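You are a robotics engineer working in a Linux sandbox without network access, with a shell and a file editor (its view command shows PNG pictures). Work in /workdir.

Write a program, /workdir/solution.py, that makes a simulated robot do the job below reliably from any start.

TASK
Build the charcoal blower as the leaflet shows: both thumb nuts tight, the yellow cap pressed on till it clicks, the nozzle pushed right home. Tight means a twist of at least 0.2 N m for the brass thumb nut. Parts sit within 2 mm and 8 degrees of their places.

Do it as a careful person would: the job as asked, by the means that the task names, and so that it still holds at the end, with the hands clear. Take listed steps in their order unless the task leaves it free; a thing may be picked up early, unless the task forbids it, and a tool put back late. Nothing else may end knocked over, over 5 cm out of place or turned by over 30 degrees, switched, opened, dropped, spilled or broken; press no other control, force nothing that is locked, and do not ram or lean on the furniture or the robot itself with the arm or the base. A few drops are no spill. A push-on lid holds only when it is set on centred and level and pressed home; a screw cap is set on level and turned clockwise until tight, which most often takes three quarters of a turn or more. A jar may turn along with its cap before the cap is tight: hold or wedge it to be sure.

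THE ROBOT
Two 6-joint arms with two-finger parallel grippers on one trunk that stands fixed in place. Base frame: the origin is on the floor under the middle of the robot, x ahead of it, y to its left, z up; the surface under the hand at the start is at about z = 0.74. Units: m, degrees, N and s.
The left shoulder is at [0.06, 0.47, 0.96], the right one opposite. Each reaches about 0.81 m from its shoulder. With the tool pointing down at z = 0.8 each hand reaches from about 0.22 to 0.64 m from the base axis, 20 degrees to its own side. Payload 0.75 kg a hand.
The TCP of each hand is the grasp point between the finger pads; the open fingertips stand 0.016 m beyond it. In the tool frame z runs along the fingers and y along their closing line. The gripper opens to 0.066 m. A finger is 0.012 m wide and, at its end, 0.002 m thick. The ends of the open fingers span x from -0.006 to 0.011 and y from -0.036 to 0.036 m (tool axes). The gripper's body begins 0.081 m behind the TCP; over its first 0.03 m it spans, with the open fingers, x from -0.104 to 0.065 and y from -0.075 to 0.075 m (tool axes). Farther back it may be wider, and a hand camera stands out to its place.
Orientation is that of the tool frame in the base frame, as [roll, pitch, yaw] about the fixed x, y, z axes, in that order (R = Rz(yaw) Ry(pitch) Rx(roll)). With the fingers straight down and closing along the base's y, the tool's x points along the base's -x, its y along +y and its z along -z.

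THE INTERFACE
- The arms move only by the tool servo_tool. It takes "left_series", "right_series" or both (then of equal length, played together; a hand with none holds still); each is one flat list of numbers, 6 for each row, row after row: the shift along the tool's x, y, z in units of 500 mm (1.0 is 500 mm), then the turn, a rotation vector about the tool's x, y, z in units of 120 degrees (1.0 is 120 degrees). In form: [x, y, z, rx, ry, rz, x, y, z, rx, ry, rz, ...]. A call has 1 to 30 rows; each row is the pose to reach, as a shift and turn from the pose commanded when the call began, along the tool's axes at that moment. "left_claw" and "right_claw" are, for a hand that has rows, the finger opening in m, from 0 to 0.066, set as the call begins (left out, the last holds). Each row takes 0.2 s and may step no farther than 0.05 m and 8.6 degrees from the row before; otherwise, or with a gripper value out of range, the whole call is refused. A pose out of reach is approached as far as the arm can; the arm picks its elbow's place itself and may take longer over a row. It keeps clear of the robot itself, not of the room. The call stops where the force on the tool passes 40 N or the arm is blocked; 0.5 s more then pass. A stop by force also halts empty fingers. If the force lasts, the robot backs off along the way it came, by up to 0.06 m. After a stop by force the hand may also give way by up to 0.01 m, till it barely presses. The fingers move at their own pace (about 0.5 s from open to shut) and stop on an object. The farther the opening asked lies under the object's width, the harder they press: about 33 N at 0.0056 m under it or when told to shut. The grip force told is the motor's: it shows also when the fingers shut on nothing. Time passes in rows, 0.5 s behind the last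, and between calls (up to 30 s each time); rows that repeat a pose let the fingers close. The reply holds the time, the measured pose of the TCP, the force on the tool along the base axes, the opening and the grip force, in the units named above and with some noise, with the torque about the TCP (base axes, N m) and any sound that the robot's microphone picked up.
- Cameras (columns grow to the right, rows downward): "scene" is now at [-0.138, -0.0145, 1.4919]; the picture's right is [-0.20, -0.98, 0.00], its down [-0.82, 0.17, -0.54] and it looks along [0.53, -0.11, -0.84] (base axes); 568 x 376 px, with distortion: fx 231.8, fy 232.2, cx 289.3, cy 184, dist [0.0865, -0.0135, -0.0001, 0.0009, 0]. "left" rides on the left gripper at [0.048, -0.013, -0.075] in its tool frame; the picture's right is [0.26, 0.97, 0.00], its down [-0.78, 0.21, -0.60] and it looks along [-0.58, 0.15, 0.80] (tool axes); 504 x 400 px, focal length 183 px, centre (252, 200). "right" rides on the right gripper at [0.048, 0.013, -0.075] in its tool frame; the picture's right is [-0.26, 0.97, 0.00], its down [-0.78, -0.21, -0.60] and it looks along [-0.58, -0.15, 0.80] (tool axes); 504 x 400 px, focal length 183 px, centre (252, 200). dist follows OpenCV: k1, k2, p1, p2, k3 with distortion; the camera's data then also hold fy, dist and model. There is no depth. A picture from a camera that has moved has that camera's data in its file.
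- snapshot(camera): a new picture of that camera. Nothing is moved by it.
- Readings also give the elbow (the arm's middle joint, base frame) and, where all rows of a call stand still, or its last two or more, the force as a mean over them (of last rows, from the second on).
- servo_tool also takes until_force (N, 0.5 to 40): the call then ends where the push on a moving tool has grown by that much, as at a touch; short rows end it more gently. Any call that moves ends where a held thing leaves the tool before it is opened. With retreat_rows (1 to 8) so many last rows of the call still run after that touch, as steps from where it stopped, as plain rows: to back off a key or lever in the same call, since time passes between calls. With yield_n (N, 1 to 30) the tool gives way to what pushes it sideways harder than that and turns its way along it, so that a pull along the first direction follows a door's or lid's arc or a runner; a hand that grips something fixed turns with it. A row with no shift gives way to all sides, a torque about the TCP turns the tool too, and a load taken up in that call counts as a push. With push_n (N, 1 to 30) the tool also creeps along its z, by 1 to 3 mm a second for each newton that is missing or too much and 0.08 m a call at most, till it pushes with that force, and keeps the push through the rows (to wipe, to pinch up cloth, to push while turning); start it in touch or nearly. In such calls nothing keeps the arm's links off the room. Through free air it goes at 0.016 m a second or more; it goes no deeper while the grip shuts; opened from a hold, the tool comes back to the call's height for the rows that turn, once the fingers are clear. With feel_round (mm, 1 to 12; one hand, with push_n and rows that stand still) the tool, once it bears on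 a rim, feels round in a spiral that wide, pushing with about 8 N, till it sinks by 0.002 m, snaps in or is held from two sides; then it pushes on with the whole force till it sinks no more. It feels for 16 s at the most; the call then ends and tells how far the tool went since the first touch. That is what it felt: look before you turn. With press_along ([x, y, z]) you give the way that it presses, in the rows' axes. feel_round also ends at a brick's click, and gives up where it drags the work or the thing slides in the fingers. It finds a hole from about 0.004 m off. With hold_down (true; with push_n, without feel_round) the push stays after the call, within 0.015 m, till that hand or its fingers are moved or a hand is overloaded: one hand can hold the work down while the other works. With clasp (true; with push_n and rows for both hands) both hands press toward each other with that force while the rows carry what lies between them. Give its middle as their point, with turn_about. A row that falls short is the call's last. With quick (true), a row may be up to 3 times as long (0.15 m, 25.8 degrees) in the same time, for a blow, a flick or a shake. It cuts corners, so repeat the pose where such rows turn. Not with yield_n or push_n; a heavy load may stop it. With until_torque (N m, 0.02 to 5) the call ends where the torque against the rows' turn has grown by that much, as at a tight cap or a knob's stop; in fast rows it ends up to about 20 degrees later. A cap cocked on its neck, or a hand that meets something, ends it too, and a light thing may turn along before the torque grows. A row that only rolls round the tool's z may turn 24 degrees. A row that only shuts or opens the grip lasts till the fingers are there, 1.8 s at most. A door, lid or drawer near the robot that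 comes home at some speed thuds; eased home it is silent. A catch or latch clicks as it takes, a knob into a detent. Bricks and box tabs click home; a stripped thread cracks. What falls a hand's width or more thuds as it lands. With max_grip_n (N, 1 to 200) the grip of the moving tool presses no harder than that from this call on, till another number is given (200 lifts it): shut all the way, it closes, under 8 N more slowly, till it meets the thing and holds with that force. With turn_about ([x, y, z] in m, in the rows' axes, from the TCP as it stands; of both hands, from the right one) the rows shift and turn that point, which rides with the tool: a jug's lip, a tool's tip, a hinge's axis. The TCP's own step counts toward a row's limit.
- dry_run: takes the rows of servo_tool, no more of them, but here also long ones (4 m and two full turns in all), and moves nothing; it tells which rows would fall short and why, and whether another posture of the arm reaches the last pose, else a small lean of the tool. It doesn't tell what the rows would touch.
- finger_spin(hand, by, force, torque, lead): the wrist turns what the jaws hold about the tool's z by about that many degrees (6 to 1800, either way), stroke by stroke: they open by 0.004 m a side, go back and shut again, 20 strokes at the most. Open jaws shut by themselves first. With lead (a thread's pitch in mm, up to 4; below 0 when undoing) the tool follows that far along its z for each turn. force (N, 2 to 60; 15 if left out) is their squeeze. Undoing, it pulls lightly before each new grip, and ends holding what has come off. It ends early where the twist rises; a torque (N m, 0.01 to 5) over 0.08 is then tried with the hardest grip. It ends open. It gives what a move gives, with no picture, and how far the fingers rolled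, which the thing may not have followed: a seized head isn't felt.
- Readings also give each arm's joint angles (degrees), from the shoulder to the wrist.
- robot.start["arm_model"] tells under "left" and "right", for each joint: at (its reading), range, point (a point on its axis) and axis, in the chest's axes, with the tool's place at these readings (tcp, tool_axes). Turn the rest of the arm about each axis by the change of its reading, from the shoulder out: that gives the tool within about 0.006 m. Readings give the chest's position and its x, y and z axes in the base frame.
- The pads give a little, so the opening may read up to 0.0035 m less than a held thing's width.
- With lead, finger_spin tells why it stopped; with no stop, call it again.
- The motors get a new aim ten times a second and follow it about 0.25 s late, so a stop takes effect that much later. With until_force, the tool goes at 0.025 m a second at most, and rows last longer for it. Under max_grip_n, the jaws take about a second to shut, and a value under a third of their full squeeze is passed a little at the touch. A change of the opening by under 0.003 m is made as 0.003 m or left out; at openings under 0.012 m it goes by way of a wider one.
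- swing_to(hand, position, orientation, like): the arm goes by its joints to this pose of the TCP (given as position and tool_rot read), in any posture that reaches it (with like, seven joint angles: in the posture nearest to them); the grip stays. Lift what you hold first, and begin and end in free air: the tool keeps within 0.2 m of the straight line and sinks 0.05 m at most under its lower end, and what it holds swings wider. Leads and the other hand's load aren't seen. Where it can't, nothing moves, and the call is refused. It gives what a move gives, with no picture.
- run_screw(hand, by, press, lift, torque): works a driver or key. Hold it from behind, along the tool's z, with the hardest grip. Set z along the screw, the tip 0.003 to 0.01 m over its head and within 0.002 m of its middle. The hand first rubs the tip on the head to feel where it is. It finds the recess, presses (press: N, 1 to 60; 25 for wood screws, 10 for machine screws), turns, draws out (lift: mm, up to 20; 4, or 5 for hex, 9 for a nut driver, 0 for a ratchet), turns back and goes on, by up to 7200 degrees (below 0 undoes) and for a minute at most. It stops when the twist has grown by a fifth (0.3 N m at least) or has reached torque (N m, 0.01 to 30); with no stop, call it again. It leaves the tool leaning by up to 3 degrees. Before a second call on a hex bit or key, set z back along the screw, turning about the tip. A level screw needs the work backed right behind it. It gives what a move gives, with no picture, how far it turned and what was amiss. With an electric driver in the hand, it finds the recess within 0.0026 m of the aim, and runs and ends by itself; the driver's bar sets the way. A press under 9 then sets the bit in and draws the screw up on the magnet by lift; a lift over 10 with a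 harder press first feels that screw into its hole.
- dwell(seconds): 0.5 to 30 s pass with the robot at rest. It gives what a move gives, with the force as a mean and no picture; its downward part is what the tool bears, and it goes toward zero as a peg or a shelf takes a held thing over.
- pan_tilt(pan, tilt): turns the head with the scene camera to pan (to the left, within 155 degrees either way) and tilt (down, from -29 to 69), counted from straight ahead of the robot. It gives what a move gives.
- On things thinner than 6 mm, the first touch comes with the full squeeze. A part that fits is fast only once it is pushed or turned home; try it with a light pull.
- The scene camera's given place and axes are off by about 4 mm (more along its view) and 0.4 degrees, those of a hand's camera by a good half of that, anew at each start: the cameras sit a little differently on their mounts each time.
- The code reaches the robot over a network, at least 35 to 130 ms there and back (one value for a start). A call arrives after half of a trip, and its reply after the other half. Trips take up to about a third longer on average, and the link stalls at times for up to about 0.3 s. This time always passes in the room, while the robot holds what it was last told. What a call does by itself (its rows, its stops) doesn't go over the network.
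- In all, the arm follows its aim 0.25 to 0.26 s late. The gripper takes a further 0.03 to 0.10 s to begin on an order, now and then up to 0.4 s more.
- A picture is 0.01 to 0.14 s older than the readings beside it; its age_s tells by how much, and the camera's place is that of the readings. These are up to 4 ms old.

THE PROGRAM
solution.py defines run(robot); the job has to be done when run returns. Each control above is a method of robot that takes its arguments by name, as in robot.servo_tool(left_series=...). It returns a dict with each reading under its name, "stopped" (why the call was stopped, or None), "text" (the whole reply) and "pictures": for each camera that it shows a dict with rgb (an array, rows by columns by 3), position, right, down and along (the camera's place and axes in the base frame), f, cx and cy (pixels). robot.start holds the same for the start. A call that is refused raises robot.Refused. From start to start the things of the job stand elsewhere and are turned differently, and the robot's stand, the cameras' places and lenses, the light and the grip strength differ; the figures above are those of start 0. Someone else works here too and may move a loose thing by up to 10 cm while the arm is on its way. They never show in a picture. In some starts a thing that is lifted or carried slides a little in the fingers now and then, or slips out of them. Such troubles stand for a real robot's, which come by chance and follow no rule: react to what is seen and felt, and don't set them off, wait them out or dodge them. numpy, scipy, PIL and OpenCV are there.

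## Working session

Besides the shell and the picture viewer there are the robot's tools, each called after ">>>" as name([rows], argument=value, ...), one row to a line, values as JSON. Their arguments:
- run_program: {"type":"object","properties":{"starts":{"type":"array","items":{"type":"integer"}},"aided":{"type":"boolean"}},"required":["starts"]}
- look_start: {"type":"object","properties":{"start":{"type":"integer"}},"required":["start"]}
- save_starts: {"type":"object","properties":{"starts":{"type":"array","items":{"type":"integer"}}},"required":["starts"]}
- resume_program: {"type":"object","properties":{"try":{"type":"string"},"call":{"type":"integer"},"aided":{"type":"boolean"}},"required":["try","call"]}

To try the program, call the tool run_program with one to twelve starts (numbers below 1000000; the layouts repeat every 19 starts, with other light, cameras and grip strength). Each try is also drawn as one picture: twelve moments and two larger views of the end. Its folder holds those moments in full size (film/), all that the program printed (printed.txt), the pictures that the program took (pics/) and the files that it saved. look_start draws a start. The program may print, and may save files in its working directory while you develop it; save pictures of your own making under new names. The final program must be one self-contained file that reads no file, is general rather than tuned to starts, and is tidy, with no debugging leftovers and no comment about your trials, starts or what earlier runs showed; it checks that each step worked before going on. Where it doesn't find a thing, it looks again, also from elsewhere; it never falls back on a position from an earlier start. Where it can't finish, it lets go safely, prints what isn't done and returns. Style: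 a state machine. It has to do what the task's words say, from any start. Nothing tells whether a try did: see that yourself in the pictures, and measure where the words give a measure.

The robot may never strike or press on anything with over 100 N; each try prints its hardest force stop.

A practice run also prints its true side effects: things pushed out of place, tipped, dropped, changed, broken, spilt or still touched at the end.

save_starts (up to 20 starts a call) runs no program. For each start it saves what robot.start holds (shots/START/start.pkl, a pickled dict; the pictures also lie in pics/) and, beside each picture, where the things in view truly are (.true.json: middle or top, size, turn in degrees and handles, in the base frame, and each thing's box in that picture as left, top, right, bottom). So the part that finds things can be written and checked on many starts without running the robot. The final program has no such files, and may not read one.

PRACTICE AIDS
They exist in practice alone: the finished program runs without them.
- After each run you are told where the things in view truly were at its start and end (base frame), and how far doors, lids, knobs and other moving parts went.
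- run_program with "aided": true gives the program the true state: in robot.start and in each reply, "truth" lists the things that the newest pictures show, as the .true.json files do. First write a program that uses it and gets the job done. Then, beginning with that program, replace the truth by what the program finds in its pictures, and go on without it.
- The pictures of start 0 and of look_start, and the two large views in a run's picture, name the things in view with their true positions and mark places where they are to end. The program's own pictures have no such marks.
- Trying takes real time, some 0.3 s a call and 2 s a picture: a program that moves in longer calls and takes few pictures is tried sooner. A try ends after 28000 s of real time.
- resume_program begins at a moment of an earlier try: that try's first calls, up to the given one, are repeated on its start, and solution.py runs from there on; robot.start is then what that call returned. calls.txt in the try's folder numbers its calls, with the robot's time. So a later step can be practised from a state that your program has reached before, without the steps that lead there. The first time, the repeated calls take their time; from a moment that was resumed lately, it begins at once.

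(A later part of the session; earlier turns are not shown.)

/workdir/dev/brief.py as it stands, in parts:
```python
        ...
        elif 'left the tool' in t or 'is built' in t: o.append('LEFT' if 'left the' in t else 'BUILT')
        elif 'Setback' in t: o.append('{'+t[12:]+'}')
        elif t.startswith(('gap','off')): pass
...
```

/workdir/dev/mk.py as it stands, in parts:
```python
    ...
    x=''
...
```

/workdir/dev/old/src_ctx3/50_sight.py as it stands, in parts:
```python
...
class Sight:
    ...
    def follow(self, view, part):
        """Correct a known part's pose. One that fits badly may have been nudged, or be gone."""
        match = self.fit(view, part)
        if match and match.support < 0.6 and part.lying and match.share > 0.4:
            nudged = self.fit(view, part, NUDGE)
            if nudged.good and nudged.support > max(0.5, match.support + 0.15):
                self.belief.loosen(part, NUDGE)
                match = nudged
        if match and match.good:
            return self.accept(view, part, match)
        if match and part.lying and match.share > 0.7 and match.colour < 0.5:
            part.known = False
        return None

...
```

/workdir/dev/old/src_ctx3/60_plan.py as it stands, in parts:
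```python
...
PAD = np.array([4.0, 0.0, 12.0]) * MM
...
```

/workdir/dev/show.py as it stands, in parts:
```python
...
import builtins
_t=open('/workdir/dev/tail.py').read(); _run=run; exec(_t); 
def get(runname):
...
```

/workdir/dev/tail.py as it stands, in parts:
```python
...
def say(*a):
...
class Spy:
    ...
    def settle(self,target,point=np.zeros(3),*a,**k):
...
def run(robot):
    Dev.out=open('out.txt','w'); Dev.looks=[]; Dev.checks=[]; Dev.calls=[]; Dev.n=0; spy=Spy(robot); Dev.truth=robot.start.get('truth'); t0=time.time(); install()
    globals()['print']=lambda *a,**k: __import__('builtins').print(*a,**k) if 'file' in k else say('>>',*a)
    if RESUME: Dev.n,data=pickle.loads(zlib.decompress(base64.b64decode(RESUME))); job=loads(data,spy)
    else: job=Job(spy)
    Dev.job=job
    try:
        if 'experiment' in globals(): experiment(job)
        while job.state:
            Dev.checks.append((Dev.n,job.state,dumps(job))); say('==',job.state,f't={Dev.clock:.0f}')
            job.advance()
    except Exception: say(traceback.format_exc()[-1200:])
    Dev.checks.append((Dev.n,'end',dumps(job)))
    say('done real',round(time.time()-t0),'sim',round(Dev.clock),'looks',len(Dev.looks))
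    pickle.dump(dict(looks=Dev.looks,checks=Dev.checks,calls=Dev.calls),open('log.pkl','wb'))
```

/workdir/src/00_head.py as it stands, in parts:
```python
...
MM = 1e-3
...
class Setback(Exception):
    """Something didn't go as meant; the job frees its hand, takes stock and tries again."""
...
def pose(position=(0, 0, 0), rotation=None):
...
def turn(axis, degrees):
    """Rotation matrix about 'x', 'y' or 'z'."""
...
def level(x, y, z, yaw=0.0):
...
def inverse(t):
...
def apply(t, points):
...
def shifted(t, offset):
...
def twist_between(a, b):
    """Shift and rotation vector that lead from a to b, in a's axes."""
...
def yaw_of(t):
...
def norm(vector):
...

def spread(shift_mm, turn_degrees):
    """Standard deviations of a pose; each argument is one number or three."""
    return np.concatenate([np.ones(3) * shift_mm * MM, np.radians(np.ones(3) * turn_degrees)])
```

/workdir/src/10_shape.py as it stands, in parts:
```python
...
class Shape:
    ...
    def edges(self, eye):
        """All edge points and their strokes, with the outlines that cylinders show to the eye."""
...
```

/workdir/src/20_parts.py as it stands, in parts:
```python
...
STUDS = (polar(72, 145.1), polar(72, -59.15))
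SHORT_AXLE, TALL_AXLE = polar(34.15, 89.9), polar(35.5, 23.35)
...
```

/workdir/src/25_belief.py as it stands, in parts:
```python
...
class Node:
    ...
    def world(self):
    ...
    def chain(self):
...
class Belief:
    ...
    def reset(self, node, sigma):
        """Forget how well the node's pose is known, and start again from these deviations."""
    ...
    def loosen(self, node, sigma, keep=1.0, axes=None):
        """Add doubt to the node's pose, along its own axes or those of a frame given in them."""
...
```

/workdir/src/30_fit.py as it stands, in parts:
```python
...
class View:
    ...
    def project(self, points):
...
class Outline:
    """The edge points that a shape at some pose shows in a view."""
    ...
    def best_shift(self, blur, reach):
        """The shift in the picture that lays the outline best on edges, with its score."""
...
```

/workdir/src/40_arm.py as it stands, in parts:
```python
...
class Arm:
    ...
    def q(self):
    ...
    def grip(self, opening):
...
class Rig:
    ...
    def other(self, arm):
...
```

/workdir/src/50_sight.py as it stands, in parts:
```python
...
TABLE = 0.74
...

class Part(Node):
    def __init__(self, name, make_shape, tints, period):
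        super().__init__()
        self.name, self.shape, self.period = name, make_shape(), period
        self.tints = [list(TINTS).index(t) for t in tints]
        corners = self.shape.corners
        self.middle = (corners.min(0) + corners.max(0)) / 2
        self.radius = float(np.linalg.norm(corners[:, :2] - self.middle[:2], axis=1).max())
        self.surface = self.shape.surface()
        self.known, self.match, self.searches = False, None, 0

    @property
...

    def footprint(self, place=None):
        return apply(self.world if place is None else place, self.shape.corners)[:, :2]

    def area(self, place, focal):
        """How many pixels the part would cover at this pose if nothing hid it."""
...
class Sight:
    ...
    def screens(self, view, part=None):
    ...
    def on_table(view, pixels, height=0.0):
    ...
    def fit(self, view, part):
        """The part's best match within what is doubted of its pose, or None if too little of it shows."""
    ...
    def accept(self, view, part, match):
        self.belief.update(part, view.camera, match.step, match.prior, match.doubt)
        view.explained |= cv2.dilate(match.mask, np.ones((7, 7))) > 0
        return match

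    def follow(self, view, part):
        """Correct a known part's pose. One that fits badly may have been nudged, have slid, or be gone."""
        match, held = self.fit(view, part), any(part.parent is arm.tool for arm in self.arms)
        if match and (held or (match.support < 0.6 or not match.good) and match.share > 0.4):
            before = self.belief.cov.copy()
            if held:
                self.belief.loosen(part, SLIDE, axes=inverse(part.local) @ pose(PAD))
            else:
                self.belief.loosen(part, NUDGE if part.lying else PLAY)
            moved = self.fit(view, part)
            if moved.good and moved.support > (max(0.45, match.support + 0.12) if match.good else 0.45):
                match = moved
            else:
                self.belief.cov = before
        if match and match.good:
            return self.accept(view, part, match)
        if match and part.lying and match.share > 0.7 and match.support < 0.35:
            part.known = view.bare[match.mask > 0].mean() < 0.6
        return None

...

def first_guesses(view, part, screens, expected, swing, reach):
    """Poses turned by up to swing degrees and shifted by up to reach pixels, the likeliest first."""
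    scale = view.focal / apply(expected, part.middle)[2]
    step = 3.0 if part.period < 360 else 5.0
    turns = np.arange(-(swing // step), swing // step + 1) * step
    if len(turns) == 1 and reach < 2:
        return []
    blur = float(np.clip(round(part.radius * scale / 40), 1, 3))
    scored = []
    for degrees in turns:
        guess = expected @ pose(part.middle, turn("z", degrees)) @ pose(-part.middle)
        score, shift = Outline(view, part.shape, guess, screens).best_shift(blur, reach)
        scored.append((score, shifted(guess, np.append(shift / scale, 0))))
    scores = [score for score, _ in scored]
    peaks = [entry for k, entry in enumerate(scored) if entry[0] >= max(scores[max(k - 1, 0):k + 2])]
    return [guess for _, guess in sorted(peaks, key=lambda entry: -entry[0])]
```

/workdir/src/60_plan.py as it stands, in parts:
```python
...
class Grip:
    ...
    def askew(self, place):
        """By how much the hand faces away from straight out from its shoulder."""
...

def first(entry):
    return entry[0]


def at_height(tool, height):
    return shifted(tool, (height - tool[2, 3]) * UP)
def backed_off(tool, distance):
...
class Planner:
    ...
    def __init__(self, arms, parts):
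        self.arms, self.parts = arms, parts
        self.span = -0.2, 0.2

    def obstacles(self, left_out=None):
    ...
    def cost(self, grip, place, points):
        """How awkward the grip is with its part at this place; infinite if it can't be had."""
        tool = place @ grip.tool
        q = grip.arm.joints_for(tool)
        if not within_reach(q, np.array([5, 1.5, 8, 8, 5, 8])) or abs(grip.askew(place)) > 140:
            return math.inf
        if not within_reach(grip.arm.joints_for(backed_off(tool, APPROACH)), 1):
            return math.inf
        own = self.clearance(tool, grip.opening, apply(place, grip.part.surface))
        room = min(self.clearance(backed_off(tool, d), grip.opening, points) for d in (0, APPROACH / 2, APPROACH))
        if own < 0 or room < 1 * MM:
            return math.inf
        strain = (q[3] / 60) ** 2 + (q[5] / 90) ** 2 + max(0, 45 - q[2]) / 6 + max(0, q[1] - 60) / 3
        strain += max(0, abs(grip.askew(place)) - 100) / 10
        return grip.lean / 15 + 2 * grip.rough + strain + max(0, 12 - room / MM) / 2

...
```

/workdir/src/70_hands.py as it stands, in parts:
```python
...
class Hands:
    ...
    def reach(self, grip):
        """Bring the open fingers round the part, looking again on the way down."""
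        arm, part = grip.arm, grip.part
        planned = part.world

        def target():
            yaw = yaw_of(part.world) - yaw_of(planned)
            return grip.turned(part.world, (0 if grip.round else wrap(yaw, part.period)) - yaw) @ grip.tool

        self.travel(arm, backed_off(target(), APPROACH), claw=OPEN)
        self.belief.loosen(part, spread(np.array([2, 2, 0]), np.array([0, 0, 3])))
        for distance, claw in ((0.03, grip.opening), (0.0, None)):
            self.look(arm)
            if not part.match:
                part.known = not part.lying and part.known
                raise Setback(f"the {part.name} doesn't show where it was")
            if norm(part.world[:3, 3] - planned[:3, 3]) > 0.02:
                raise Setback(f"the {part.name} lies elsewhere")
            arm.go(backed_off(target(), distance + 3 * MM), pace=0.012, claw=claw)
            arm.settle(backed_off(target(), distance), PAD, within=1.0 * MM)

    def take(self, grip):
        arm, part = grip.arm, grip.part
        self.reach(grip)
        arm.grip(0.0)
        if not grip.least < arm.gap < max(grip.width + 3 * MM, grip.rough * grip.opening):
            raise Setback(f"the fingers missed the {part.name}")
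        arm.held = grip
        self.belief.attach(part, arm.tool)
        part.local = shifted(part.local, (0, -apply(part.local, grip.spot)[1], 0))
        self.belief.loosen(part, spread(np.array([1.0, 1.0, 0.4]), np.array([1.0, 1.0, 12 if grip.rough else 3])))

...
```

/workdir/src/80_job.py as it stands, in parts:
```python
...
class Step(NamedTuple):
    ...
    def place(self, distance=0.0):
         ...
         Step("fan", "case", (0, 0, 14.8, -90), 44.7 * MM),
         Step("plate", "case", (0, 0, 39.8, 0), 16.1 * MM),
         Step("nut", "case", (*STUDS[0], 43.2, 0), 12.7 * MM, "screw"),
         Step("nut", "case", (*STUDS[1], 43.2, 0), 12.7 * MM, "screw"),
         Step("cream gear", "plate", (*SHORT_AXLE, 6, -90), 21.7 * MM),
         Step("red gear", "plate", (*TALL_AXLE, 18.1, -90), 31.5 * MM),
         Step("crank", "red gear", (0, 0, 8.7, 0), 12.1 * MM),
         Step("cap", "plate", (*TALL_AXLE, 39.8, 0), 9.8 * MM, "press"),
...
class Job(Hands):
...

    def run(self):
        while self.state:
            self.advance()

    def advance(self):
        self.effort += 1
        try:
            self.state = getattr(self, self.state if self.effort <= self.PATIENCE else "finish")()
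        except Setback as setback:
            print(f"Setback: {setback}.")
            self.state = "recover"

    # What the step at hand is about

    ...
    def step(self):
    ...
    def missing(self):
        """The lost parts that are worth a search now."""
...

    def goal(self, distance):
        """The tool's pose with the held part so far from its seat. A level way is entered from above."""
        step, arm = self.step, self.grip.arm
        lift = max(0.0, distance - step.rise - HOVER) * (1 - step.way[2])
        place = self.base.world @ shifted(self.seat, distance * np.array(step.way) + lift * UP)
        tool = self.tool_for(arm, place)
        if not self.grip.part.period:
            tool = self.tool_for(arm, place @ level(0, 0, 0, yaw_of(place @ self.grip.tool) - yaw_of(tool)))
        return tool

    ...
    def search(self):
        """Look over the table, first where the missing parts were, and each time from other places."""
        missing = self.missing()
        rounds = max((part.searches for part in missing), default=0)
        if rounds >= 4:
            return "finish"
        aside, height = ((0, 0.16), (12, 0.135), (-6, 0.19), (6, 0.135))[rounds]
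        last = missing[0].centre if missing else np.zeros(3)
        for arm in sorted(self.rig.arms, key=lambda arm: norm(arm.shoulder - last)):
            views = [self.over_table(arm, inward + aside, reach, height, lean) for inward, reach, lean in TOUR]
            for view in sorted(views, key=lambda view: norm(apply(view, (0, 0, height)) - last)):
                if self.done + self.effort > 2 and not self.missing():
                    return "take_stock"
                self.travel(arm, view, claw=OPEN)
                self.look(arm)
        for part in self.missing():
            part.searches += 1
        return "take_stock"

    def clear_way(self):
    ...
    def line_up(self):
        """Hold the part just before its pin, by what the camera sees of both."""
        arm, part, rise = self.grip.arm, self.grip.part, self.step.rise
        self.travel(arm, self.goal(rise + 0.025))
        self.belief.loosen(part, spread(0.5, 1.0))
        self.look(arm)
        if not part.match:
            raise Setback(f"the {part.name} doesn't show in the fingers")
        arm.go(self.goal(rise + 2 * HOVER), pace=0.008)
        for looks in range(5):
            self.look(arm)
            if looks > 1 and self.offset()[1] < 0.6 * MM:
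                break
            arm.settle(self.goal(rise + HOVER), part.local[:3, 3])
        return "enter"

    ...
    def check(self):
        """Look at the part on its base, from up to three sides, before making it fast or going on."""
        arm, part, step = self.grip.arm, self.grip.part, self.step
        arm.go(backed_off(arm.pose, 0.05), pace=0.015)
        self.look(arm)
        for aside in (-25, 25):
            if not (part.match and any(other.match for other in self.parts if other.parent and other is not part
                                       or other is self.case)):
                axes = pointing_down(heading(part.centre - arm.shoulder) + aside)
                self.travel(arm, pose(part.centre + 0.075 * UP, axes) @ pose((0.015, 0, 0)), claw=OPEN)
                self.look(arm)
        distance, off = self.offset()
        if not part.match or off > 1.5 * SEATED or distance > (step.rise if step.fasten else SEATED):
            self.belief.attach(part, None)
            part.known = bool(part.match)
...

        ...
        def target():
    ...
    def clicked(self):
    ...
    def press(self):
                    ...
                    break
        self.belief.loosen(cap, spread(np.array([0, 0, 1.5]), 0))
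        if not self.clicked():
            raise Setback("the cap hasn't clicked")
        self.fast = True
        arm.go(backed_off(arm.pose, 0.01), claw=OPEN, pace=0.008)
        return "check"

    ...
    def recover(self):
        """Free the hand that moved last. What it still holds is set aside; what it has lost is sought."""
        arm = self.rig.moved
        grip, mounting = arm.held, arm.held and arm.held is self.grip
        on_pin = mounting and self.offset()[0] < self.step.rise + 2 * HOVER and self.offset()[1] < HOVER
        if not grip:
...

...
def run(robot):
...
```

```bash
cd /workdir; mkdir -p dev/old/src_ctx4; cp src/* dev/old/src_ctx4/; python3 - <<'E'
import re
def sub(f,a,b):
    s=open(f).read(); assert s.count(a)==1,(f,a,s.count(a)); open(f,'w').write(s.replace(a,b))
f='src/50_sight.py'
sub(f,"self.known, self.match, self.searches = False, None, 0","self.known, self.match, self.searches = False, None, 0\n        self.bar = 0.65")
sub(f,'''class Part(Node):
''','''class Part(Node):
    """A part of the kit. To count as found, it needs so much of its outline (bar) on a picture's edges."""

''')
sub(f,'''    def footprint(self, place=None):''','''    def lose(self):
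        """Seek the part anew, and ask a little less of its match."""
        self.known, self.bar = False, max(self.bar - 0.04, 0.45)

    def footprint(self, place=None):''')
s=open(f).read()
a=s.index("        if match and match.good:\n            return self.accept"); b=s.index("def first_guesses")
s=s[:a]+'''        if match and part.lying and match.share > 0.7:
            near = match.mask.sum() > 300
            if match.support < (part.bar - 0.15 if near else 0.35) and (near or view.bare[match.mask > 0].mean() > 0.6):
                return part.lose()
        return self.accept(view, part, match) if match and match.good else None

    def discover(self, view):
        """Give each patch of colour that no part explains to the lost part that fits it best."""
        for tint in sorted({part.tints[0] for part in self.parts if not part.known}):
            patches = ((view.tints == tint) & view.table & ~view.explained).astype(np.uint8)
            patches = cv2.morphologyEx(patches, cv2.MORPH_OPEN, np.ones((3, 3)))
            count, labels, stats, centres = cv2.connectedComponentsWithStats(patches)
            for k in sorted(range(1, count), key=lambda k: -stats[k, cv2.CC_STAT_AREA]):
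                patch, trials = (labels == k) & ~view.explained, []
                if patch.any() and view.table[grown(patch, 2) & ~patch].mean() > 0.7:
                    for part in (p for p in self.parts if not p.known and p.tints[0] == tint):
                        last = part.local
                        trials += self.try_patch(view, part, patch, centres[k])
                        part.local = last
                if trials:
                    _, part, part.local, match = max(trials, key=first)
                    part.known, part.match, part.searches = True, self.accept(view, part, match), 0

    def try_patch(self, view, part, patch, centre):
        """Lay the part on the patch in a few likely ways; yields (merit, part, pose, match) for those that fit."""
        spot = self.on_table(view, centre, part.middle[2] / 2)
        guess = inverse(view.camera.world) @ level(*(spot - part.middle)[:2], TABLE)
        size = part.radius * view.focal / apply(guess, part.middle)[2]
        laden = any(other.parent is part for other in self.parts)
        if not (0.1 if laden else 0.2) < patch.sum() / part.area(guess, view.focal) < 2.0:
            return
        if size < min(6.5, 0.6 * part.radius / MM):
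            return
        for guess in first_guesses(view, part, self.screens(view), guess, round(3 + (0.6 if laden else 0.35) * size)):
            spot = self.on_table(view, view.project(guess[:3, 3]))
            part.local = level(*spot[:2], TABLE, yaw_of(view.camera.world @ guess))
            self.belief.reset(part, spread(np.array([15, 15, 0.2]), np.array([0.2, 0.2, 4.0])))
            match = self.fit(view, part)
            if not match or match.support < part.bar or match.colour < 0.5:
                continue
            inner, outer = grown(match.mask, 2), grown(match.mask, 4)
            covered = (patch & inner).sum() / patch.sum()
            if covered > 0.9 and (laden or match.share > 0.75 and (view.tints[outer & ~inner] == 0).mean() > 0.5):
                yield match.support * covered * (1 + match.colour), part, part.local, match


def grown(mask, pixels):
    return cv2.dilate(mask.astype(np.uint8), np.ones((2 * pixels + 1, 2 * pixels + 1))) > 0


def first_guesses(view, part, screens, expected, reach):
    """Up to three poses, turned any way and shifted by up to reach pixels, that lay the part well on edges."""
    scale = view.focal / apply(expected, part.middle)[2]
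    blur = float(np.clip(round(part.radius * scale / 40), 1, 3))
    scored = []
    for degrees in range(0, part.period or 1, 3 if part.period < 360 else 5):
        guess = expected @ pose(part.middle, turn("z", degrees)) @ pose(-part.middle)
        score, shift = Outline(view, part.shape, guess, screens).best_shift(blur, reach)
        scored.append((score, shifted(guess, np.append(shift / scale, 0))))
    peaks = [entry for k, entry in enumerate(scored)
             if entry[0] >= max(scored[k - 1][0], scored[(k + 1) % len(scored)][0])]
    return [guess for _, guess in sorted(peaks, key=first, reverse=True)[:3]]
'''
s=s.replace("view.explained |= cv2.dilate(match.mask, np.ones((7, 7))) > 0","view.explained |= grown(match.mask, 3)")
open(f,'w').write(s)
f='src/60_plan.py'
sub(f,'''def first(entry):
    return entry[0]


''','')
sub('src/00_head.py','''def spread(''','''def first(entry):
    return entry[0]


def spread(''')
sub(f,"np.array([5, 1.5, 8, 8, 5, 8])","np.array([5, 1.5, 8, 8, 10, 8])")
sub(f,"        self.span = -0.2, 0.2\n","        self.span, self.mishaps = (-0.2, 0.2), []\n")
sub(f,"        strain += max(0, abs(grip.askew(place)) - 100) / 10\n","""        strain += max(0, abs(grip.askew(place)) - 100) / 10 + max(0, 30 - q[4]) / 6
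        for arm, there in self.mishaps:
            apart = twist_between(tool, there)
            strain += 2 * (arm is grip.arm and norm(apart[:3]) < 0.08 and norm(apart[3:]) < 0.35)
""")
sub(f,'''infinite if it can't be had."""''','''infinite if it can't be had.
        Poses that have led to a mishap count as more awkward, so that another one gets its turn."""''')
f='src/70_hands.py'
sub(f,'''            if norm(part.world[:3, 3] - planned[:3, 3]) > 0.02:
                raise''','''            change = twist_between(planned @ grip.tool, target())
            if norm(change[:3]) > 0.02 or norm(change[3:]) > 0.35:
                raise''')
sub(f,'''            arm.settle(backed_off(target(), distance), PAD, within=1.0 * MM)
''','''            arm.settle(backed_off(target(), distance), PAD, within=1.0 * MM)
            if norm(twist_between(arm.pose, backed_off(target(), distance))[:3]) > 8 * MM:
                raise Setback(f"the hand doesn't get to the {part.name}")
''')
sub(f,'''            raise Setback(f"the fingers missed the {part.name}")''','''            part.known = False
            raise Setback(f"the fingers missed the {part.name}")''')
f='src/80_job.py'
sub(f,"(0, 0, 39.8, 0), 16.1","(0, 0, 40.3, 0), 15.6")
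sub(f,"(*STUDS[0], 43.2, 0), 12.7","(*STUDS[0], 43.8, 0), 12.1")
sub(f,"(*STUDS[1], 43.2, 0), 12.7","(*STUDS[1], 43.8, 0), 12.1")
sub(f,"(*TALL_AXLE, 18.1, -90), 31.5","(*TALL_AXLE, 17.6, -90), 32.0")
sub(f,"(0, 0, 8.7, 0), 12.1","(0, 0, 9.2, 0), 11.6")
sub(f,'''        self.belief.loosen(cap, spread(np.array([0, 0, 1.5]), 0))
        if not self.clicked():
            raise Setback("the cap hasn't clicked")
        self.fast = True
''','''        if not self.clicked():
            raise Setback("the cap hasn't clicked")
        cap.local, self.fast = self.step.place(), True
        self.belief.reset(cap, spread(0.3, 1.0))
''')
sub(f,'''        for part in self.missing():
            part.searches += 1
''','''        for part in self.missing():
            part.searches += 1
            part.lose()
''')
sub(f,'''        if not part.match:
            raise Setback(f"the {part.name} doesn't show in the fingers")
''','''        if not part.match:
            raise Setback(f"the {part.name} doesn't show in the fingers")
        if not self.blower_shows():
            self.case.known = False
            raise Setback("the case doesn't show where it was")
''')
sub(f,'''            if not (part.match and any(other.match for other in self.parts if other.parent and other is not part
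                                       or other is self.case)):''','''            if not (part.match and self.blower_shows()):''')
sub(f,'''    def goal(self, distance):''','''    def blower_shows(self):
        """Whether the last picture showed the case or what the earlier steps have put on it."""
        return any(part.match for part in self.parts if self.case in part.chain() and part is not self.grip.part)

    def goal(self, distance):''')
sub(f,'''        arm = self.rig.moved
        grip, mounting''','''        arm = self.rig.moved
        self.planner.mishaps.append((arm, arm.pose))
        grip, mounting''')
sub(f,'''    def run(self):
        while self.state:
            self.advance()

    def advance(self):
        self.effort += 1
        try:
            self.state = getattr(self, self.state if self.effort <= self.PATIENCE else "finish")()
        except Setback as setback:
            print(f"Setback: {setback}.")
            self.state = "recover"
''','''    def run(self):
        while self.state:
            self.advance()

    def advance(self):
        self.effort += 1
        state = self.state if self.effort <= self.PATIENCE else "finish"
        try:
            self.state = getattr(self, state)()
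        except Exception as trouble:
            print(f"Setback in {state}: {trouble}.")
            self.state = None if state == "finish" else "recover"
''')
sub('dev/tail.py',"say('>>',*a)","say('>>',*a,*([traceback.format_exc()[-700:]] if __import__('sys').exc_info()[0] not in(None,Setback) else []))")
sub('dev/brief.py',"o.append('{'+t[12:]+'}')","o.append('{'+t[14:].replace('the ','')+'}')")
E
cd dev; time python3 t_plan.py 2>&1 | tail -22 | cut -c1-220
```

```text
0 10 24s (cap:r12) [case:r30,-172] bush:r0/4/-7 fan:l0/7/7 (plate:l22) plate:l0/30/55 nut:l0/3/2 (nut:l30) nut:r0/3/-0 cream:r0/33/36 red g:r0/-78/25 crank:r0/-19/5 cap:r0/0/25 (nozzl:r45*) nozzl:r12/-42/24
1 10 26s (nut:l0) (cream:r0) (crank:r12) [case:l12,-172] bush:r0/-5/-7 fan:l0/-7/4 plate:l0/72/55 nut:l0/4/2 (nut:r22) nut:r0/0/-0 cream:r0/60/36 (red g:r38) red g:r0/-40/25 crank:r0/0/-135 cap:l0/1/-35 (nozzl:r12) nozzl
2 10 16s (red g:r0) (nut:r0) [case:r30,-172] bush:l0/-2/-2 fan:l0/-12/1 (plate:l45) plate:l0/-25/55 nut:l0/21/2 nut:r0/0/-0 cream:r0/78/36 red g:r0/0/25 crank:r0/109/5 cap:r0/-7/25 nozzl:r12/102/24
3 10 19s (nut:l0) (nut:r0) (cap:r0) (fan:l12) [case:r12,168] bush:r0/-0/-7 fan:l0/0/-2 (plate:l30) plate:l0/35/55 nut:l0/0/2 nut:r0/-0/-0 cream:r0/53/36 (red g:r38) red g:r0/-40/25 crank:r0/39/-135 cap:r0/0/25 (nozzl:r0)
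4 10 18s (nut:r0) (bush:r12) (cap:r0) [case:r30,-172] bush:r0/0/-7 fan:l0/-10/-5 plate:l0/85/40 nut:l0/3/2 nut:r0/0/-0 cream:r0/2/36 red g:r0/-3/25 (crank:r22*) crank:r0/-79/45 cap:r0/0/25 nozzl:r12/12/24
5 10 26s (cream:l0) (crank:r0) (cap:r12) (nut:l0) [case:l12,-172] (bush:r22) bush:r0/0/-7 fan:l0/1/4 plate:l0/-38/-95 nut:l0/0/2 (nut:l30) nut:r0/4/-0 cream:l0/75/-4 (red g:r38) red g:l0/24/55 crank:r0/0/-135 cap:r0/0/25
6 10 23s (crank:r0) (nut:l0) (cap:r0) [case:r30,-172] (bush:r12) bush:r0/0/-7 fan:l0/-6/7 (plate:l12) plate:l0/-75/70 nut:l0/30/2 (nut:r22) nut:r0/0/-0 cream:r0/4/36 red g:r0/-1/25 crank:r0/-20/25 cap:r0/0/25 (nozzl:r0) 
7 10 20s (cream:r0) (bush:l0) [case:l22,-172] bush:l0/0/-2 fan:l0/-1/1 (plate:l30) plate:l0/10/55 nut:l0/6/2 (nut:l22) nut:r0/44/-0 cream:r0/-30/36 red g:r0/113/25 crank:r0/99/5 cap:r0/5/25 nozzl:r12/-39/24
8 10 23s (crank:l0) (cap:l0) (nut:l0) (cream:r12) [case:l0,-172] (bush:r30) bush:l0/3/-2 fan:l0/8/7 plate:l0/86/55 nut:l0/0/2 (nut:l30) nut:r0/7/-0 cream:r0/0/36 red g:r0/44/25 crank:l0/20/-35 cap:l0/0/-35 (nozzl:r22) no
9 10 21s (red g:l0) (cap:l0) (bush:r0) [case:l0,-172] bush:r0/0/-7 fan:l0/2/10 plate:l0/28/55 nut:l0/3/2 (nut:l30) nut:r0/-5/-0 cream:r0/-68/51 red g:l0/0/55 (crank:r22) crank:r0/60/5 cap:l0/0/-35 nozzl:r12/-102/24
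10 10 21s (cream:r0) (nut:l0) (crank:r12) (cap:r0) [case:r30,-172] bush:l0/6/-2 fan:l0/-1/-8 plate:l0/38/-95 nut:l0/-6/2 (nut:l30) nut:r0/3/-0 cream:r0/45/36 red g:r0/7/25 crank:l0/-50/125 cap:r0/0/25 (nozzl:r0) nozzl:r1
11 10 22s (bush:l12) (cap:l0) (nut:l0) [case:l12,-172] bush:l0/0/-2 fan:l0/6/-2 plate:l0/36/-95 nut:l0/-7/2 (nut:r22) nut:r0/0/-0 (cream:r22) cream:r0/15/36 red g:r0/22/25 crank:r0/-96/45 cap:l0/0/-35 (nozzl:r12) nozzl:r
12 10 20s (cream:l0) (nut:r0) [case:l22,-172] bush:r0/6/-7 fan:l0/1/7 plate:l0/51/55 nut:l0/3/2 nut:r0/-0/-0 cream:l0/0/-4 red g:r0/-0/25 (crank:r12*) crank:r0/79/5 cap:r0/-3/25 (nozzl:r12) nozzl:r12/-100/24
13 10 19s (cap:r0) (cream:l0) [case:l12,-172] bush:r0/-3/-7 fan:l0/-13/-2 plate:l0/41/-95 nut:l0/6/2 (nut:l30) nut:r0/3/-0 cream:l0/75/-4 red g:r0/-17/25 crank:r0/-80/45 cap:r0/0/25 (nozzl:r22) nozzl:r12/0/24
14 10 20s (red g:r0) (nut:l0) (nut:l0) (cap:r0) [case:r30,-172] bush:l0/7/-2 fan:l0/2/-14 plate:l0/85/55 nut:l0/0/2 (nut:r12) nut:r0/0/-0 cream:r0/-68/51 red g:r0/0/25 (nozzl:r12*) (crank:r45) crank:r0/60/5 cap:r0/0/25 n
15 10 18s (red g:r0) (cap:r12) [case:r30,-172] bush:r0/2/-7 fan:l0/-14/1 (plate:l12) plate:l0/-30/-95 nut:l0/79/2 (nut:l30) nut:r0/3/-0 cream:r0/64/36 red g:r0/0/25 crank:r0/16/5 cap:l0/-50/-35 nozzl:r12/46/24
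16 10 19s (cap:l0) (nut:l0) (red g:r12) (bush:l0) [case:l12,-172] bush:l0/0/-2 fan:l0/6/7 (plate:l30) plate:l0/55/55 nut:l0/0/2 (nut:r12) nut:r0/0/-0 cream:r0/-6/36 red g:r0/0/25 crank:r0/73/5 cap:l0/0/-35 nozzl:r12/27/2
17 10 22s (red g:r0) (fan:l0) (cap:r0) (nut:l0) (cream:r0) [case:r30,-172] bush:r0/3/-7 fan:l0/0/13 plate:l0/-80/85 (nut:l12) nut:l0/0/2 (nut:l30) nut:r0/3/-0 cream:r0/-30/36 red g:r0/0/25 (crank:r12) crank:r0/0/5 cap:r0
18 10 15s (cap:l0) (crank:l12) (nut:r0) [case:r30,-172] bush:r0/-3/-7 fan:l0/-8/-2 (plate:l22) plate:l0/30/-95 nut:l0/-7/2 nut:r0/0/-0 cream:r0/86/36 red g:r0/-7/25 crank:l0/-40/125 cap:l0/0/-35 nozzl:r12/-27/24
real	6m33.520s
user	6m25.486s
sys	0m8.068s
```

```bash
cd /workdir; python3 dev/mk.py
```

```text
(no output)
```

>>> run_program(starts=[113,114,115,116,117,118,119,120,121,122,123,124], aided=true)

```text
start 113: the program ran to its end; ended at 1242 s after 863 calls; force stops 0; side effects: none; picture: runs/037_start113/film.png
truly, at the start (base frame, m): bronze bush middle [0.545, -0.389, 0.745], turned 66.0 degrees; fan wheel middle [0.505, 0.241, 0.761], turned -65.0 degrees; blower side plate middle [0.709, 0.245, 0.765], turned 73.0 degrees; cream double gear middle [0.586, -0.281, 0.75], turned 91.0 degrees; red crank gear middle [0.413, -0.194, 0.75], turned -59.0 degrees; blower crank middle [0.415, 0.007, 0.761], turned 81.0 degrees; blower nozzle middle [0.532, -0.215, 0.757], turned -179.0 degrees; brass thumb nut middle [0.447, 0.143, 0.747], turned -107.0 degrees; brass thumb nut middle [0.463, -0.077, 0.747], turned 32.0 degrees; yellow crank cap middle [0.313, -0.032, 0.747], turned -158.0 degrees; blue blower case middle [0.587, -0.045, 0.77], turned -90.0 degrees
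truly, at the end (base frame, m): fan wheel middle [0.301, -0.008, 0.776], turned -93.0 degrees; blower side plate middle [0.294, -0.015, 0.805], turned -94.0 degrees; cream double gear middle [0.303, 0.026, 0.797], turned 86.0 degrees; red crank gear middle [0.334, 0.004, 0.809], turned -3.0 degrees; blower crank middle [0.333, -0.021, 0.829], turned -93.0 degrees; blower nozzle middle [0.253, -0.135, 0.758], turned -93.0 degrees; brass thumb nut middle [0.244, 0.037, 0.791], turned -65.0 degrees; brass thumb nut middle [0.334, -0.072, 0.791], turned -26.0 degrees; yellow crank cap middle [0.334, 0.004, 0.828], turned 169.0 degrees; blue faucet lever middle [0.478, 0.502, 0.746], turned -140.0 degrees; blue gland nut middle [0.46, 0.59, 0.748], turned -90.0 degrees; brass spindle middle [0.57, 0.51, 0.766], turned -90.0 degrees; black seat ring middle [0.55, 0.58, 0.745], turned -90.0 degrees

start 114: the program ran to its end; ended at 1180 s after 816 calls; force stops 0; side effects: none; picture: runs/037_start114/film.png
truly, at the start (base frame, m): bronze bush middle [0.462, -0.37, 0.745], turned -42.0 degrees; fan wheel middle [0.338, 0.226, 0.761], turned 71.0 degrees; blower side plate middle [0.589, 0.18, 0.765], turned -90.0 degrees; cream double gear middle [0.379, -0.292, 0.75], turned 47.0 degrees; red crank gear middle [0.595, -0.232, 0.75], turned -54.0 degrees; blower crank middle [0.375, -0.184, 0.761], turned -137.0 degrees; blower nozzle middle [0.686, -0.202, 0.757], turned -80.0 degrees; brass thumb nut middle [0.389, 0.078, 0.747], turned -101.0 degrees; brass thumb nut middle [0.443, 0.112, 0.747], turned -70.0 degrees; yellow crank cap middle [0.445, -0.021, 0.747], turned 111.0 degrees; blue blower case middle [0.587, -0.045, 0.77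], turned -90.0 degrees
truly, at the end (base frame, m): fan wheel middle [0.3, -0.006, 0.776], turned 49.0 degrees; blower side plate middle [0.293, -0.013, 0.805], turned -95.0 degrees; cream double gear middle [0.303, 0.027, 0.797], turned 84.0 degrees; red crank gear middle [0.334, 0.004, 0.809], turned -5.0 degrees; blower crank middle [0.332, -0.021, 0.829], turned -95.0 degrees; blower nozzle middle [0.686, -0.202, 0.757], turned -80.0 degrees; brass thumb nut middle [0.331, -0.071, 0.791], turned -121.0 degrees; brass thumb nut middle [0.245, 0.04, 0.791], turned -130.0 degrees; yellow crank cap middle [0.334, 0.004, 0.828], turned 156.0 degrees; blue faucet lever middle [0.478, 0.502, 0.746], turned -140.0 degrees; blue gland nut middle [0.46, 0.59, 0.748], turned -90.0 degrees; brass spindle middle [0.57, 0.51, 0.766], turned -90.0 degrees; black seat ring middle [0.55, 0.58, 0.745], turned -90.0 degrees

start 115: the program ran to its end; ended at 1090 s after 738 calls; force stops 0; side effects: none; picture: runs/037_start115/film.png
truly, at the start (base frame, m): bronze bush middle [0.412, -0.152, 0.745], turned 142.0 degrees; fan wheel middle [0.424, 0.405, 0.761], turned -17.0 degrees; blower side plate middle [0.61, 0.288, 0.765], turned -32.0 degrees; cream double gear middle [0.42, -0.077, 0.75], turned 87.0 degrees; red crank gear middle [0.658, -0.188, 0.75], turned -102.0 degrees; blower crank middle [0.512, -0.096, 0.761], turned -38.0 degrees; blower nozzle middle [0.624, -0.301, 0.757], turned 87.0 degrees; brass thumb nut middle [0.463, 0.163, 0.747], turned -33.0 degrees; brass thumb nut middle [0.352, 0.061, 0.747], turned -23.0 degrees; yellow crank cap middle [0.362, 0.114, 0.747], turned 161.0 degrees; blue blower case middle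 [0.587, 0.055, 0.77], turned -90.0 degrees; blower leaflet middle [0.829, 0.05, 0.873], turned -90.0 degrees
truly, at the end (base frame, m): fan wheel middle [0.298, -0.006, 0.776], turned -63.0 degrees; blower side plate middle [0.292, -0.012, 0.805], turned -98.0 degrees; cream double gear middle [0.303, 0.028, 0.797], turned 82.0 degrees; red crank gear middle [0.333, 0.004, 0.809], turned -8.0 degrees; blower crank middle [0.33, -0.021, 0.829], turned -98.0 degrees; blower nozzle middle [0.24, -0.129, 0.758], turned -98.0 degrees; brass thumb nut middle [0.245, 0.043, 0.791], turned -107.0 degrees; brass thumb nut middle [0.326, -0.072, 0.791], turned -68.0 degrees; yellow crank cap middle [0.333, 0.004, 0.828], turned 108.0 degrees; blue faucet lever middle [0.478, 0.602, 0.746], turned -140.0 degrees; blue gland nut middle [0.46, 0.69, 0.748], turned -90.0 degrees; black seat ring middle [0.55, 0.68, 0.745], turned -90.0 degrees

start 116: the program ran to its end; ended at 1067 s after 723 calls; force stops 0; side effects: none; picture: runs/037_start116/film.png
truly, at the start (base frame, m): bronze bush middle [0.429, 0.118, 0.745], turned -61.0 degrees; fan wheel middle [0.552, 0.271, 0.761], turned 41.0 degrees; blower side plate middle [0.749, 0.294, 0.765], turned 143.0 degrees; cream double gear middle [0.446, -0.178, 0.75], turned -80.0 degrees; red crank gear middle [0.296, -0.154, 0.75], turned -137.0 degrees; blower crank middle [0.608, -0.243, 0.761], turned -27.0 degrees; blower nozzle middle [0.488, -0.37, 0.757], turned -64.0 degrees; brass thumb nut middle [0.378, 0.082, 0.747], turned 15.0 degrees; brass thumb nut middle [0.472, -0.089, 0.747], turned 19.0 degrees; yellow crank cap middle [0.472, -0.238, 0.747], turned 172.0 degrees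; blue blower case middle [0.587, -0.045, 0.77], turned -90.0 degrees
truly, at the end (base frame, m): fan wheel middle [0.308, -0.011, 0.776], turned -20.0 degrees; blower side plate middle [0.302, -0.018, 0.805], turned -92.0 degrees; cream double gear middle [0.31, 0.023, 0.797], turned -18.0 degrees; red crank gear middle [0.341, 0.002, 0.809], turned -92.0 degrees; blower crank middle [0.34, -0.024, 0.829], turned -92.0 degrees; blower nozzle middle [0.263, -0.139, 0.758], turned -92.0 degrees; brass thumb nut middle [0.251, 0.032, 0.791], turned -42.0 degrees; brass thumb nut middle [0.343, -0.075, 0.791], turned -34.0 degrees; yellow crank cap middle [0.341, 0.002, 0.828], turned -131.0 degrees; blue faucet lever middle [0.478, 0.502, 0.746], turned -140.0 degrees; blue gland nut middle [0.46, 0.59, 0.748], turned -90.0 degrees; brass spindle middle [0.57, 0.51, 0.766], turned -90.0 degrees; black seat ring middle [0.55, 0.58, 0.745], turned -90.0 degrees

start 117: the program ran to its end; ended at 1364 s after 955 calls; force stops 0; side effects: none; picture: runs/037_start117/film.png
truly, at the start (base frame, m): bronze bush middle [0.466, -0.41, 0.745], turned 83.0 degrees; fan wheel middle [0.463, 0.023, 0.761], turned 100.0 degrees; blower side plate middle [0.702, 0.195, 0.765], turned -22.0 degrees; cream double gear middle [0.491, -0.325, 0.75], turned 57.0 degrees; red crank gear middle [0.764, -0.43, 0.75], turned 11.0 degrees; blower crank middle [0.295, -0.325, 0.761], turned 49.0 degrees; blower nozzle middle [0.631, -0.429, 0.757], turned 56.0 degrees; brass thumb nut middle [0.327, -0.009, 0.747], turned -91.0 degrees; brass thumb nut middle [0.335, -0.144, 0.747], turned -165.0 degrees; yellow crank cap middle [0.403, -0.208, 0.747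], turned 164.0 degrees; blue blower case middle [0.587, -0.145, 0.77], turned -90.0 degrees
truly, at the end (base frame, m): fan wheel middle [0.298, -0.012, 0.776], turned 82.0 degrees; blower side plate middle [0.291, -0.019, 0.805], turned -98.0 degrees; cream double gear middle [0.303, 0.021, 0.797], turned 82.0 degrees; red crank gear middle [0.332, -0.003, 0.809], turned -98.0 degrees; blower crank middle [0.329, -0.028, 0.829], turned -98.0 degrees; blower nozzle middle [0.241, -0.135, 0.758], turned -98.0 degrees; brass thumb nut middle [0.245, 0.036, 0.791], turned -157.0 degrees; brass thumb nut middle [0.326, -0.078, 0.792], turned 159.0 degrees; yellow crank cap middle [0.332, -0.003, 0.828], turned 141.0 degrees; blue gland nut middle [0.46, 0.49, 0.748], turned -90.0 degrees; blue faucet lever middle [0.478, 0.402, 0.746], turned -140.0 degrees; black seat ring middle [0.55, 0.48, 0.745], turned -90.0 degrees; brass spindle middle [0.57, 0.41, 0.766], turned -90.0 degrees

start 118: the program ran to its end; ended at 1067 s after 736 calls; force stops 0; side effects: none; picture: runs/037_start118/film.png
truly, at the start (base frame, m): bronze bush middle [0.46, -0.002, 0.745], turned -36.0 degrees; fan wheel middle [0.314, 0.143, 0.761], turned 163.0 degrees; blower side plate middle [0.565, 0.286, 0.765], turned -6.0 degrees; cream double gear middle [0.583, -0.361, 0.75], turned -1.0 degrees; red crank gear middle [0.397, -0.271, 0.75], turned -152.0 degrees; blower crank middle [0.632, -0.213, 0.761], turned 99.0 degrees; blower nozzle middle [0.52, -0.268, 0.757], turned -144.0 degrees; brass thumb nut middle [0.515, 0.119, 0.747], turned -80.0 degrees; brass thumb nut middle [0.342, -0.074, 0.747], turned -32.0 degrees; yellow crank cap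 middle [0.462, -0.055, 0.747], turned 88.0 degrees; blue blower case middle [0.587, -0.045, 0.77], turned -90.0 degrees
truly, at the end (base frame, m): fan wheel middle [0.307, -0.004, 0.776], turned 157.0 degrees; blower side plate middle [0.301, -0.011, 0.805], turned -95.0 degrees; cream double gear middle [0.31, 0.03, 0.797], turned 85.0 degrees; red crank gear middle [0.341, 0.008, 0.809], turned -94.0 degrees; blower crank middle [0.34, -0.017, 0.829], turned -94.0 degrees; blower nozzle middle [0.258, -0.13, 0.758], turned -94.0 degrees; brass thumb nut middle [0.251, 0.041, 0.791], turned -165.0 degrees; brass thumb nut middle [0.339, -0.068, 0.791], turned -132.0 degrees; yellow crank cap middle [0.341, 0.008, 0.828], turned 129.0 degrees; blue faucet lever middle [0.478, 0.502, 0.746], turned -140.0 degrees; blue gland nut middle [0.46, 0.59, 0.748], turned -90.0 degrees; brass spindle middle [0.57, 0.51, 0.766], turned -90.0 degrees; black seat ring middle [0.55, 0.58, 0.745], turned -90.0 degrees

start 119: the program ran to its end; ended at 1168 s after 754 calls; force stops 0; side effects: none; picture: runs/037_start119/film.png
truly, at the start (base frame, m): bronze bush middle [0.57, -0.092, 0.745], turned 54.0 degrees; fan wheel middle [0.426, 0.246, 0.761], turned -30.0 degrees; blower side plate middle [0.61, 0.324, 0.765], turned 10.0 degrees; cream double gear middle [0.337, 0.095, 0.75], turned -6.0 degrees; red crank gear middle [0.641, -0.104, 0.75], turned 28.0 degrees; blower crank middle [0.396, -0.128, 0.761], turned -36.0 degrees; blower nozzle middle [0.574, -0.299, 0.757], turned 143.0 degrees; brass thumb nut middle [0.544, 0.208, 0.747], turned 59.0 degrees; brass thumb nut middle [0.433, 0.065, 0.747], turned -64.0 degrees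; yellow crank cap middle [0.426, -0.014, 0.747], turned -153.0 degrees; blue blower case middle [0.587, 0.055, 0.77], turned -90.0 degrees
truly, at the end (base frame, m): fan wheel middle [0.301, -0.014, 0.776], turned -64.0 degrees; blower side plate middle [0.294, -0.021, 0.805], turned -97.0 degrees; cream double gear middle [0.305, 0.02, 0.797], turned -96.0 degrees; red crank gear middle [0.335, -0.004, 0.809], turned 85.0 degrees; blower crank middle [0.333, -0.029, 0.829], turned -96.0 degrees; blower nozzle middle [0.247, -0.139, 0.758], turned -96.0 degrees; brass thumb nut middle [0.247, 0.033, 0.791], turned -5.0 degrees; brass thumb nut middle [0.331, -0.079, 0.791], turned 92.0 degrees; yellow crank cap middle [0.335, -0.004, 0.829], turned -113.0 degrees; blue faucet lever middle [0.478, 0.602, 0.746], turned -140.0 degrees; blue gland nut middle [0.46, 0.69, 0.748], turned -90.0 degrees; brass spindle middle [0.57, 0.61, 0.766], turned -90.0 degrees; black seat ring middle [0.55, 0.68, 0.745], turned -90.0 degrees

start 120: the program ran to its end; ended at 1191 s after 790 calls; force stops 0; side effects: none; picture: runs/037_start120/film.png
truly, at the start (base frame, m): bronze bush middle [0.614, -0.203, 0.745], turned 137.0 degrees; fan wheel middle [0.431, 0.202, 0.761], turned 63.0 degrees; blower side plate middle [0.634, 0.318, 0.765], turned 169.0 degrees; cream double gear middle [0.546, -0.19, 0.75], turned 19.0 degrees; red crank gear middle [0.279, -0.288, 0.75], turned 39.0 degrees; blower crank middle [0.312, -0.159, 0.761], turned 167.0 degrees; blower nozzle middle [0.618, -0.33, 0.757], turned 31.0 degrees; brass thumb nut middle [0.344, 0.072, 0.747], turned 87.0 degrees; brass thumb nut middle [0.415, 0.084, 0.747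], turned 106.0 degrees; yellow crank cap middle [0.465, -0.146, 0.747], turned -33.0 degrees; blue blower case middle [0.587, -0.045, 0.77], turned -90.0 degrees
truly, at the end (base frame, m): fan wheel middle [0.302, -0.015, 0.776], turned 18.0 degrees; blower side plate middle [0.297, -0.023, 0.805], turned -91.0 degrees; cream double gear middle [0.303, 0.019, 0.797], turned 89.0 degrees; red crank gear middle [0.335, -0.002, 0.809], turned 89.0 degrees; blower crank middle [0.335, -0.027, 0.829], turned -91.0 degrees; blower nozzle middle [0.261, -0.144, 0.758], turned -91.0 degrees; brass thumb nut middle [0.244, 0.027, 0.791], turned -15.0 degrees; brass thumb nut middle [0.338, -0.078, 0.791], turned 97.0 degrees; yellow crank cap middle [0.335, -0.002, 0.828], turned 16.0 degrees; blue faucet lever middle [0.478, 0.502, 0.746], turned -140.0 degrees; blue gland nut middle [0.46, 0.59, 0.748], turned -90.0 degrees; brass spindle middle [0.57, 0.51, 0.766], turned -90.0 degrees; black seat ring middle [0.55, 0.58, 0.745], turned -90.0 degrees

start 121: the program ran to its end; ended at 770 s after 503 calls; force stops 0; side effects: none; picture: runs/037_start121/film.png
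truly, at the start (base frame, m): bronze bush middle [0.425, 0.067, 0.745], turned -165.0 degrees; fan wheel middle [0.322, 0.206, 0.761], turned 29.0 degrees; blower side plate middle [0.675, 0.372, 0.765], turned -135.0 degrees; cream double gear middle [0.354, -0.021, 0.75], turned -170.0 degrees; red crank gear middle [0.643, -0.354, 0.75], turned -146.0 degrees; blower crank middle [0.515, -0.274, 0.761], turned -35.0 degrees; blower nozzle middle [0.507, -0.19, 0.757], turned 173.0 degrees; brass thumb nut middle [0.475, 0.155, 0.747], turned 39.0 degrees; brass thumb nut middle [0.534, 0.156, 0.747], turned -28.0 degrees; yellow crank cap middle [0.413, -0.133, 0.747], turned -131.0 degrees; blue blower case middle [0.587, 0.005, 0.77], turned -90.0 degrees
truly, at the end (base frame, m): fan wheel middle [0.295, -0.011, 0.776], turned 14.0 degrees; blower side plate middle [0.289, -0.018, 0.805], turned -94.0 degrees; cream double gear middle [0.348, -0.181, 0.75], turned -178.0 degrees; red crank gear middle [0.643, -0.354, 0.75], turned -146.0 degrees; blower crank middle [0.515, -0.274, 0.761], turned -35.0 degrees; blower nozzle middle [0.507, -0.19, 0.757], turned 173.0 degrees; brass thumb nut middle [0.465, 0.143, 0.75], turned -43.0 degrees; brass thumb nut middle [0.239, 0.035, 0.791], turned 41.0 degrees; yellow crank cap middle [0.413, -0.133, 0.747], turned -131.0 degrees; blue faucet lever middle [0.478, 0.552, 0.746], turned -140.0 degrees; blue gland nut middle [0.46, 0.64, 0.748], turned -90.0 degrees; brass spindle middle [0.57, 0.56, 0.766], turned -90.0 degrees

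start 122: the program ran to its end; ended at 1256 s after 873 calls; force stops 0; side effects: none; picture: runs/037_start122/film.png
truly, at the start (base frame, m): bronze bush middle [0.686, -0.231, 0.745], turned -90.0 degrees; fan wheel middle [0.437, 0.357, 0.761], turned 96.0 degrees; blower side plate middle [0.62, 0.309, 0.765], turned -16.0 degrees; cream double gear middle [0.482, -0.067, 0.75], turned -157.0 degrees; red crank gear middle [0.465, -0.26, 0.75], turned -109.0 degrees; blower crank middle [0.302, -0.008, 0.761], turned -19.0 degrees; blower nozzle middle [0.587, -0.135, 0.757], turned -121.0 degrees; brass thumb nut middle [0.382, 0.184, 0.747], turned -30.0 degrees; brass thumb nut middle [0.45, 0.111, 0.747], turned -69.0 degrees; yellow crank cap middle [0.407, 0.039, 0.747], turned 88.0 degrees; blue blower case middle [0.587, 0.105, 0.77], turned -90.0 degrees
truly, at the end (base frame, m): fan wheel middle [0.296, -0.01, 0.776], turned 48.0 degrees; blower side plate middle [0.289, -0.017, 0.805], turned -96.0 degrees; cream double gear middle [0.3, 0.024, 0.797], turned -97.0 degrees; red crank gear middle [0.33, 0.0, 0.809], turned -6.0 degrees; blower crank middle [0.327, -0.025, 0.829], turned -96.0 degrees; blower nozzle middle [0.243, -0.135, 0.758], turned -96.0 degrees; brass thumb nut middle [0.326, -0.075, 0.791], turned -16.0 degrees; brass thumb nut middle [0.241, 0.037, 0.791], turned -130.0 degrees; yellow crank cap middle [0.33, 0.0, 0.828], turned 36.0 degrees; blue faucet lever middle [0.478, 0.652, 0.746], turned -140.0 degrees; blue gland nut middle [0.46, 0.74, 0.748], turned -90.0 degrees

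start 123: the program ran to its end; ended at 1115 s after 691 calls; force stops 0; side effects: none; picture: runs/037_start123/film.png
truly, at the start (base frame, m): bronze bush middle [0.433, -0.078, 0.745], turned 11.0 degrees; fan wheel middle [0.33, 0.324, 0.761], turned -176.0 degrees; blower side plate middle [0.573, 0.332, 0.765], turned -73.0 degrees; cream double gear middle [0.563, -0.252, 0.75], turned 105.0 degrees; red crank gear middle [0.372, 0.028, 0.75], turned -98.0 degrees; blower crank middle [0.59, -0.06, 0.761], turned 23.0 degrees; blower nozzle middle [0.464, -0.181, 0.757], turned 113.0 degrees; brass thumb nut middle [0.445, 0.203, 0.747], turned -41.0 degrees; brass thumb nut middle [0.37, 0.21, 0.747], turned 68.0 degrees; yellow crank cap middle [0.419, 0.118, 0.747], turned 86.0 degrees; blue blower case middle [0.587, 0.105, 0.77], turned -90.0 degrees
truly, at the end (base frame, m): fan wheel middle [0.299, -0.015, 0.776], turned 153.0 degrees; blower side plate middle [0.292, -0.021, 0.805], turned -99.0 degrees; cream double gear middle [0.304, 0.019, 0.797], turned -173.0 degrees; red crank gear middle [0.333, -0.006, 0.809], turned -8.0 degrees; blower crank middle [0.33, -0.031, 0.829], turned -98.0 degrees; blower nozzle middle [0.24, -0.137, 0.758], turned -99.0 degrees; brass thumb nut middle [0.326, -0.081, 0.791], turned -28.0 degrees; brass thumb nut middle [0.247, 0.035, 0.791], turned -6.0 degrees; yellow crank cap middle [0.334, -0.006, 0.828], turned 31.0 degrees; blue faucet lever middle [0.478, 0.652, 0.746], turned -140.0 degrees; blue gland nut middle [0.46, 0.74, 0.748], turned -90.0 degrees

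start 124: the program ran to its end; ended at 1227 s after 865 calls; force stops 0; side effects: none; picture: runs/037_start124/film.png
truly, at the start (base frame, m): bronze bush middle [0.449, 0.227, 0.745], turned 169.0 degrees; fan wheel middle [0.358, 0.256, 0.761], turned 83.0 degrees; blower side plate middle [0.581, 0.224, 0.765], turned 70.0 degrees; cream double gear middle [0.366, -0.127, 0.75], turned 84.0 degrees; red crank gear middle [0.399, -0.215, 0.75], turned 44.0 degrees; blower crank middle [0.45, -0.02, 0.761], turned 74.0 degrees; blower nozzle middle [0.584, -0.233, 0.757], turned 59.0 degrees; brass thumb nut middle [0.447, 0.058, 0.747], turned 59.0 degrees; brass thumb nut middle [0.454, 0.141, 0.747], turned 29.0 degrees; yellow crank cap middle [0.462, -0.115, 0.747], turned 91.0 degrees; blue blower case middle [0.587, -0.045, 0.77], turned -90.0 degrees
truly, at the end (base frame, m): fan wheel middle [0.293, -0.013, 0.776], turned 44.0 degrees; blower side plate middle [0.286, -0.02, 0.805], turned -100.0 degrees; cream double gear middle [0.299, 0.02, 0.797], turned 80.0 degrees; red crank gear middle [0.327, -0.006, 0.809], turned 81.0 degrees; blower crank middle [0.324, -0.03, 0.829], turned -99.0 degrees; blower nozzle middle [0.232, -0.134, 0.758], turned -100.0 degrees; brass thumb nut middle [0.319, -0.08, 0.791], turned 65.0 degrees; brass thumb nut middle [0.242, 0.037, 0.791], turned -52.0 degrees; yellow crank cap middle [0.328, -0.005, 0.828], turned 126.0 degrees; blue faucet lever middle [0.478, 0.502, 0.746], turned -140.0 degrees; blue gland nut middle [0.46, 0.59, 0.748], turned -90.0 degrees; brass spindle middle [0.57, 0.51, 0.766], turned -90.0 degrees; black seat ring middle [0.55, 0.58, 0.745], turned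 -90.0 degrees
```

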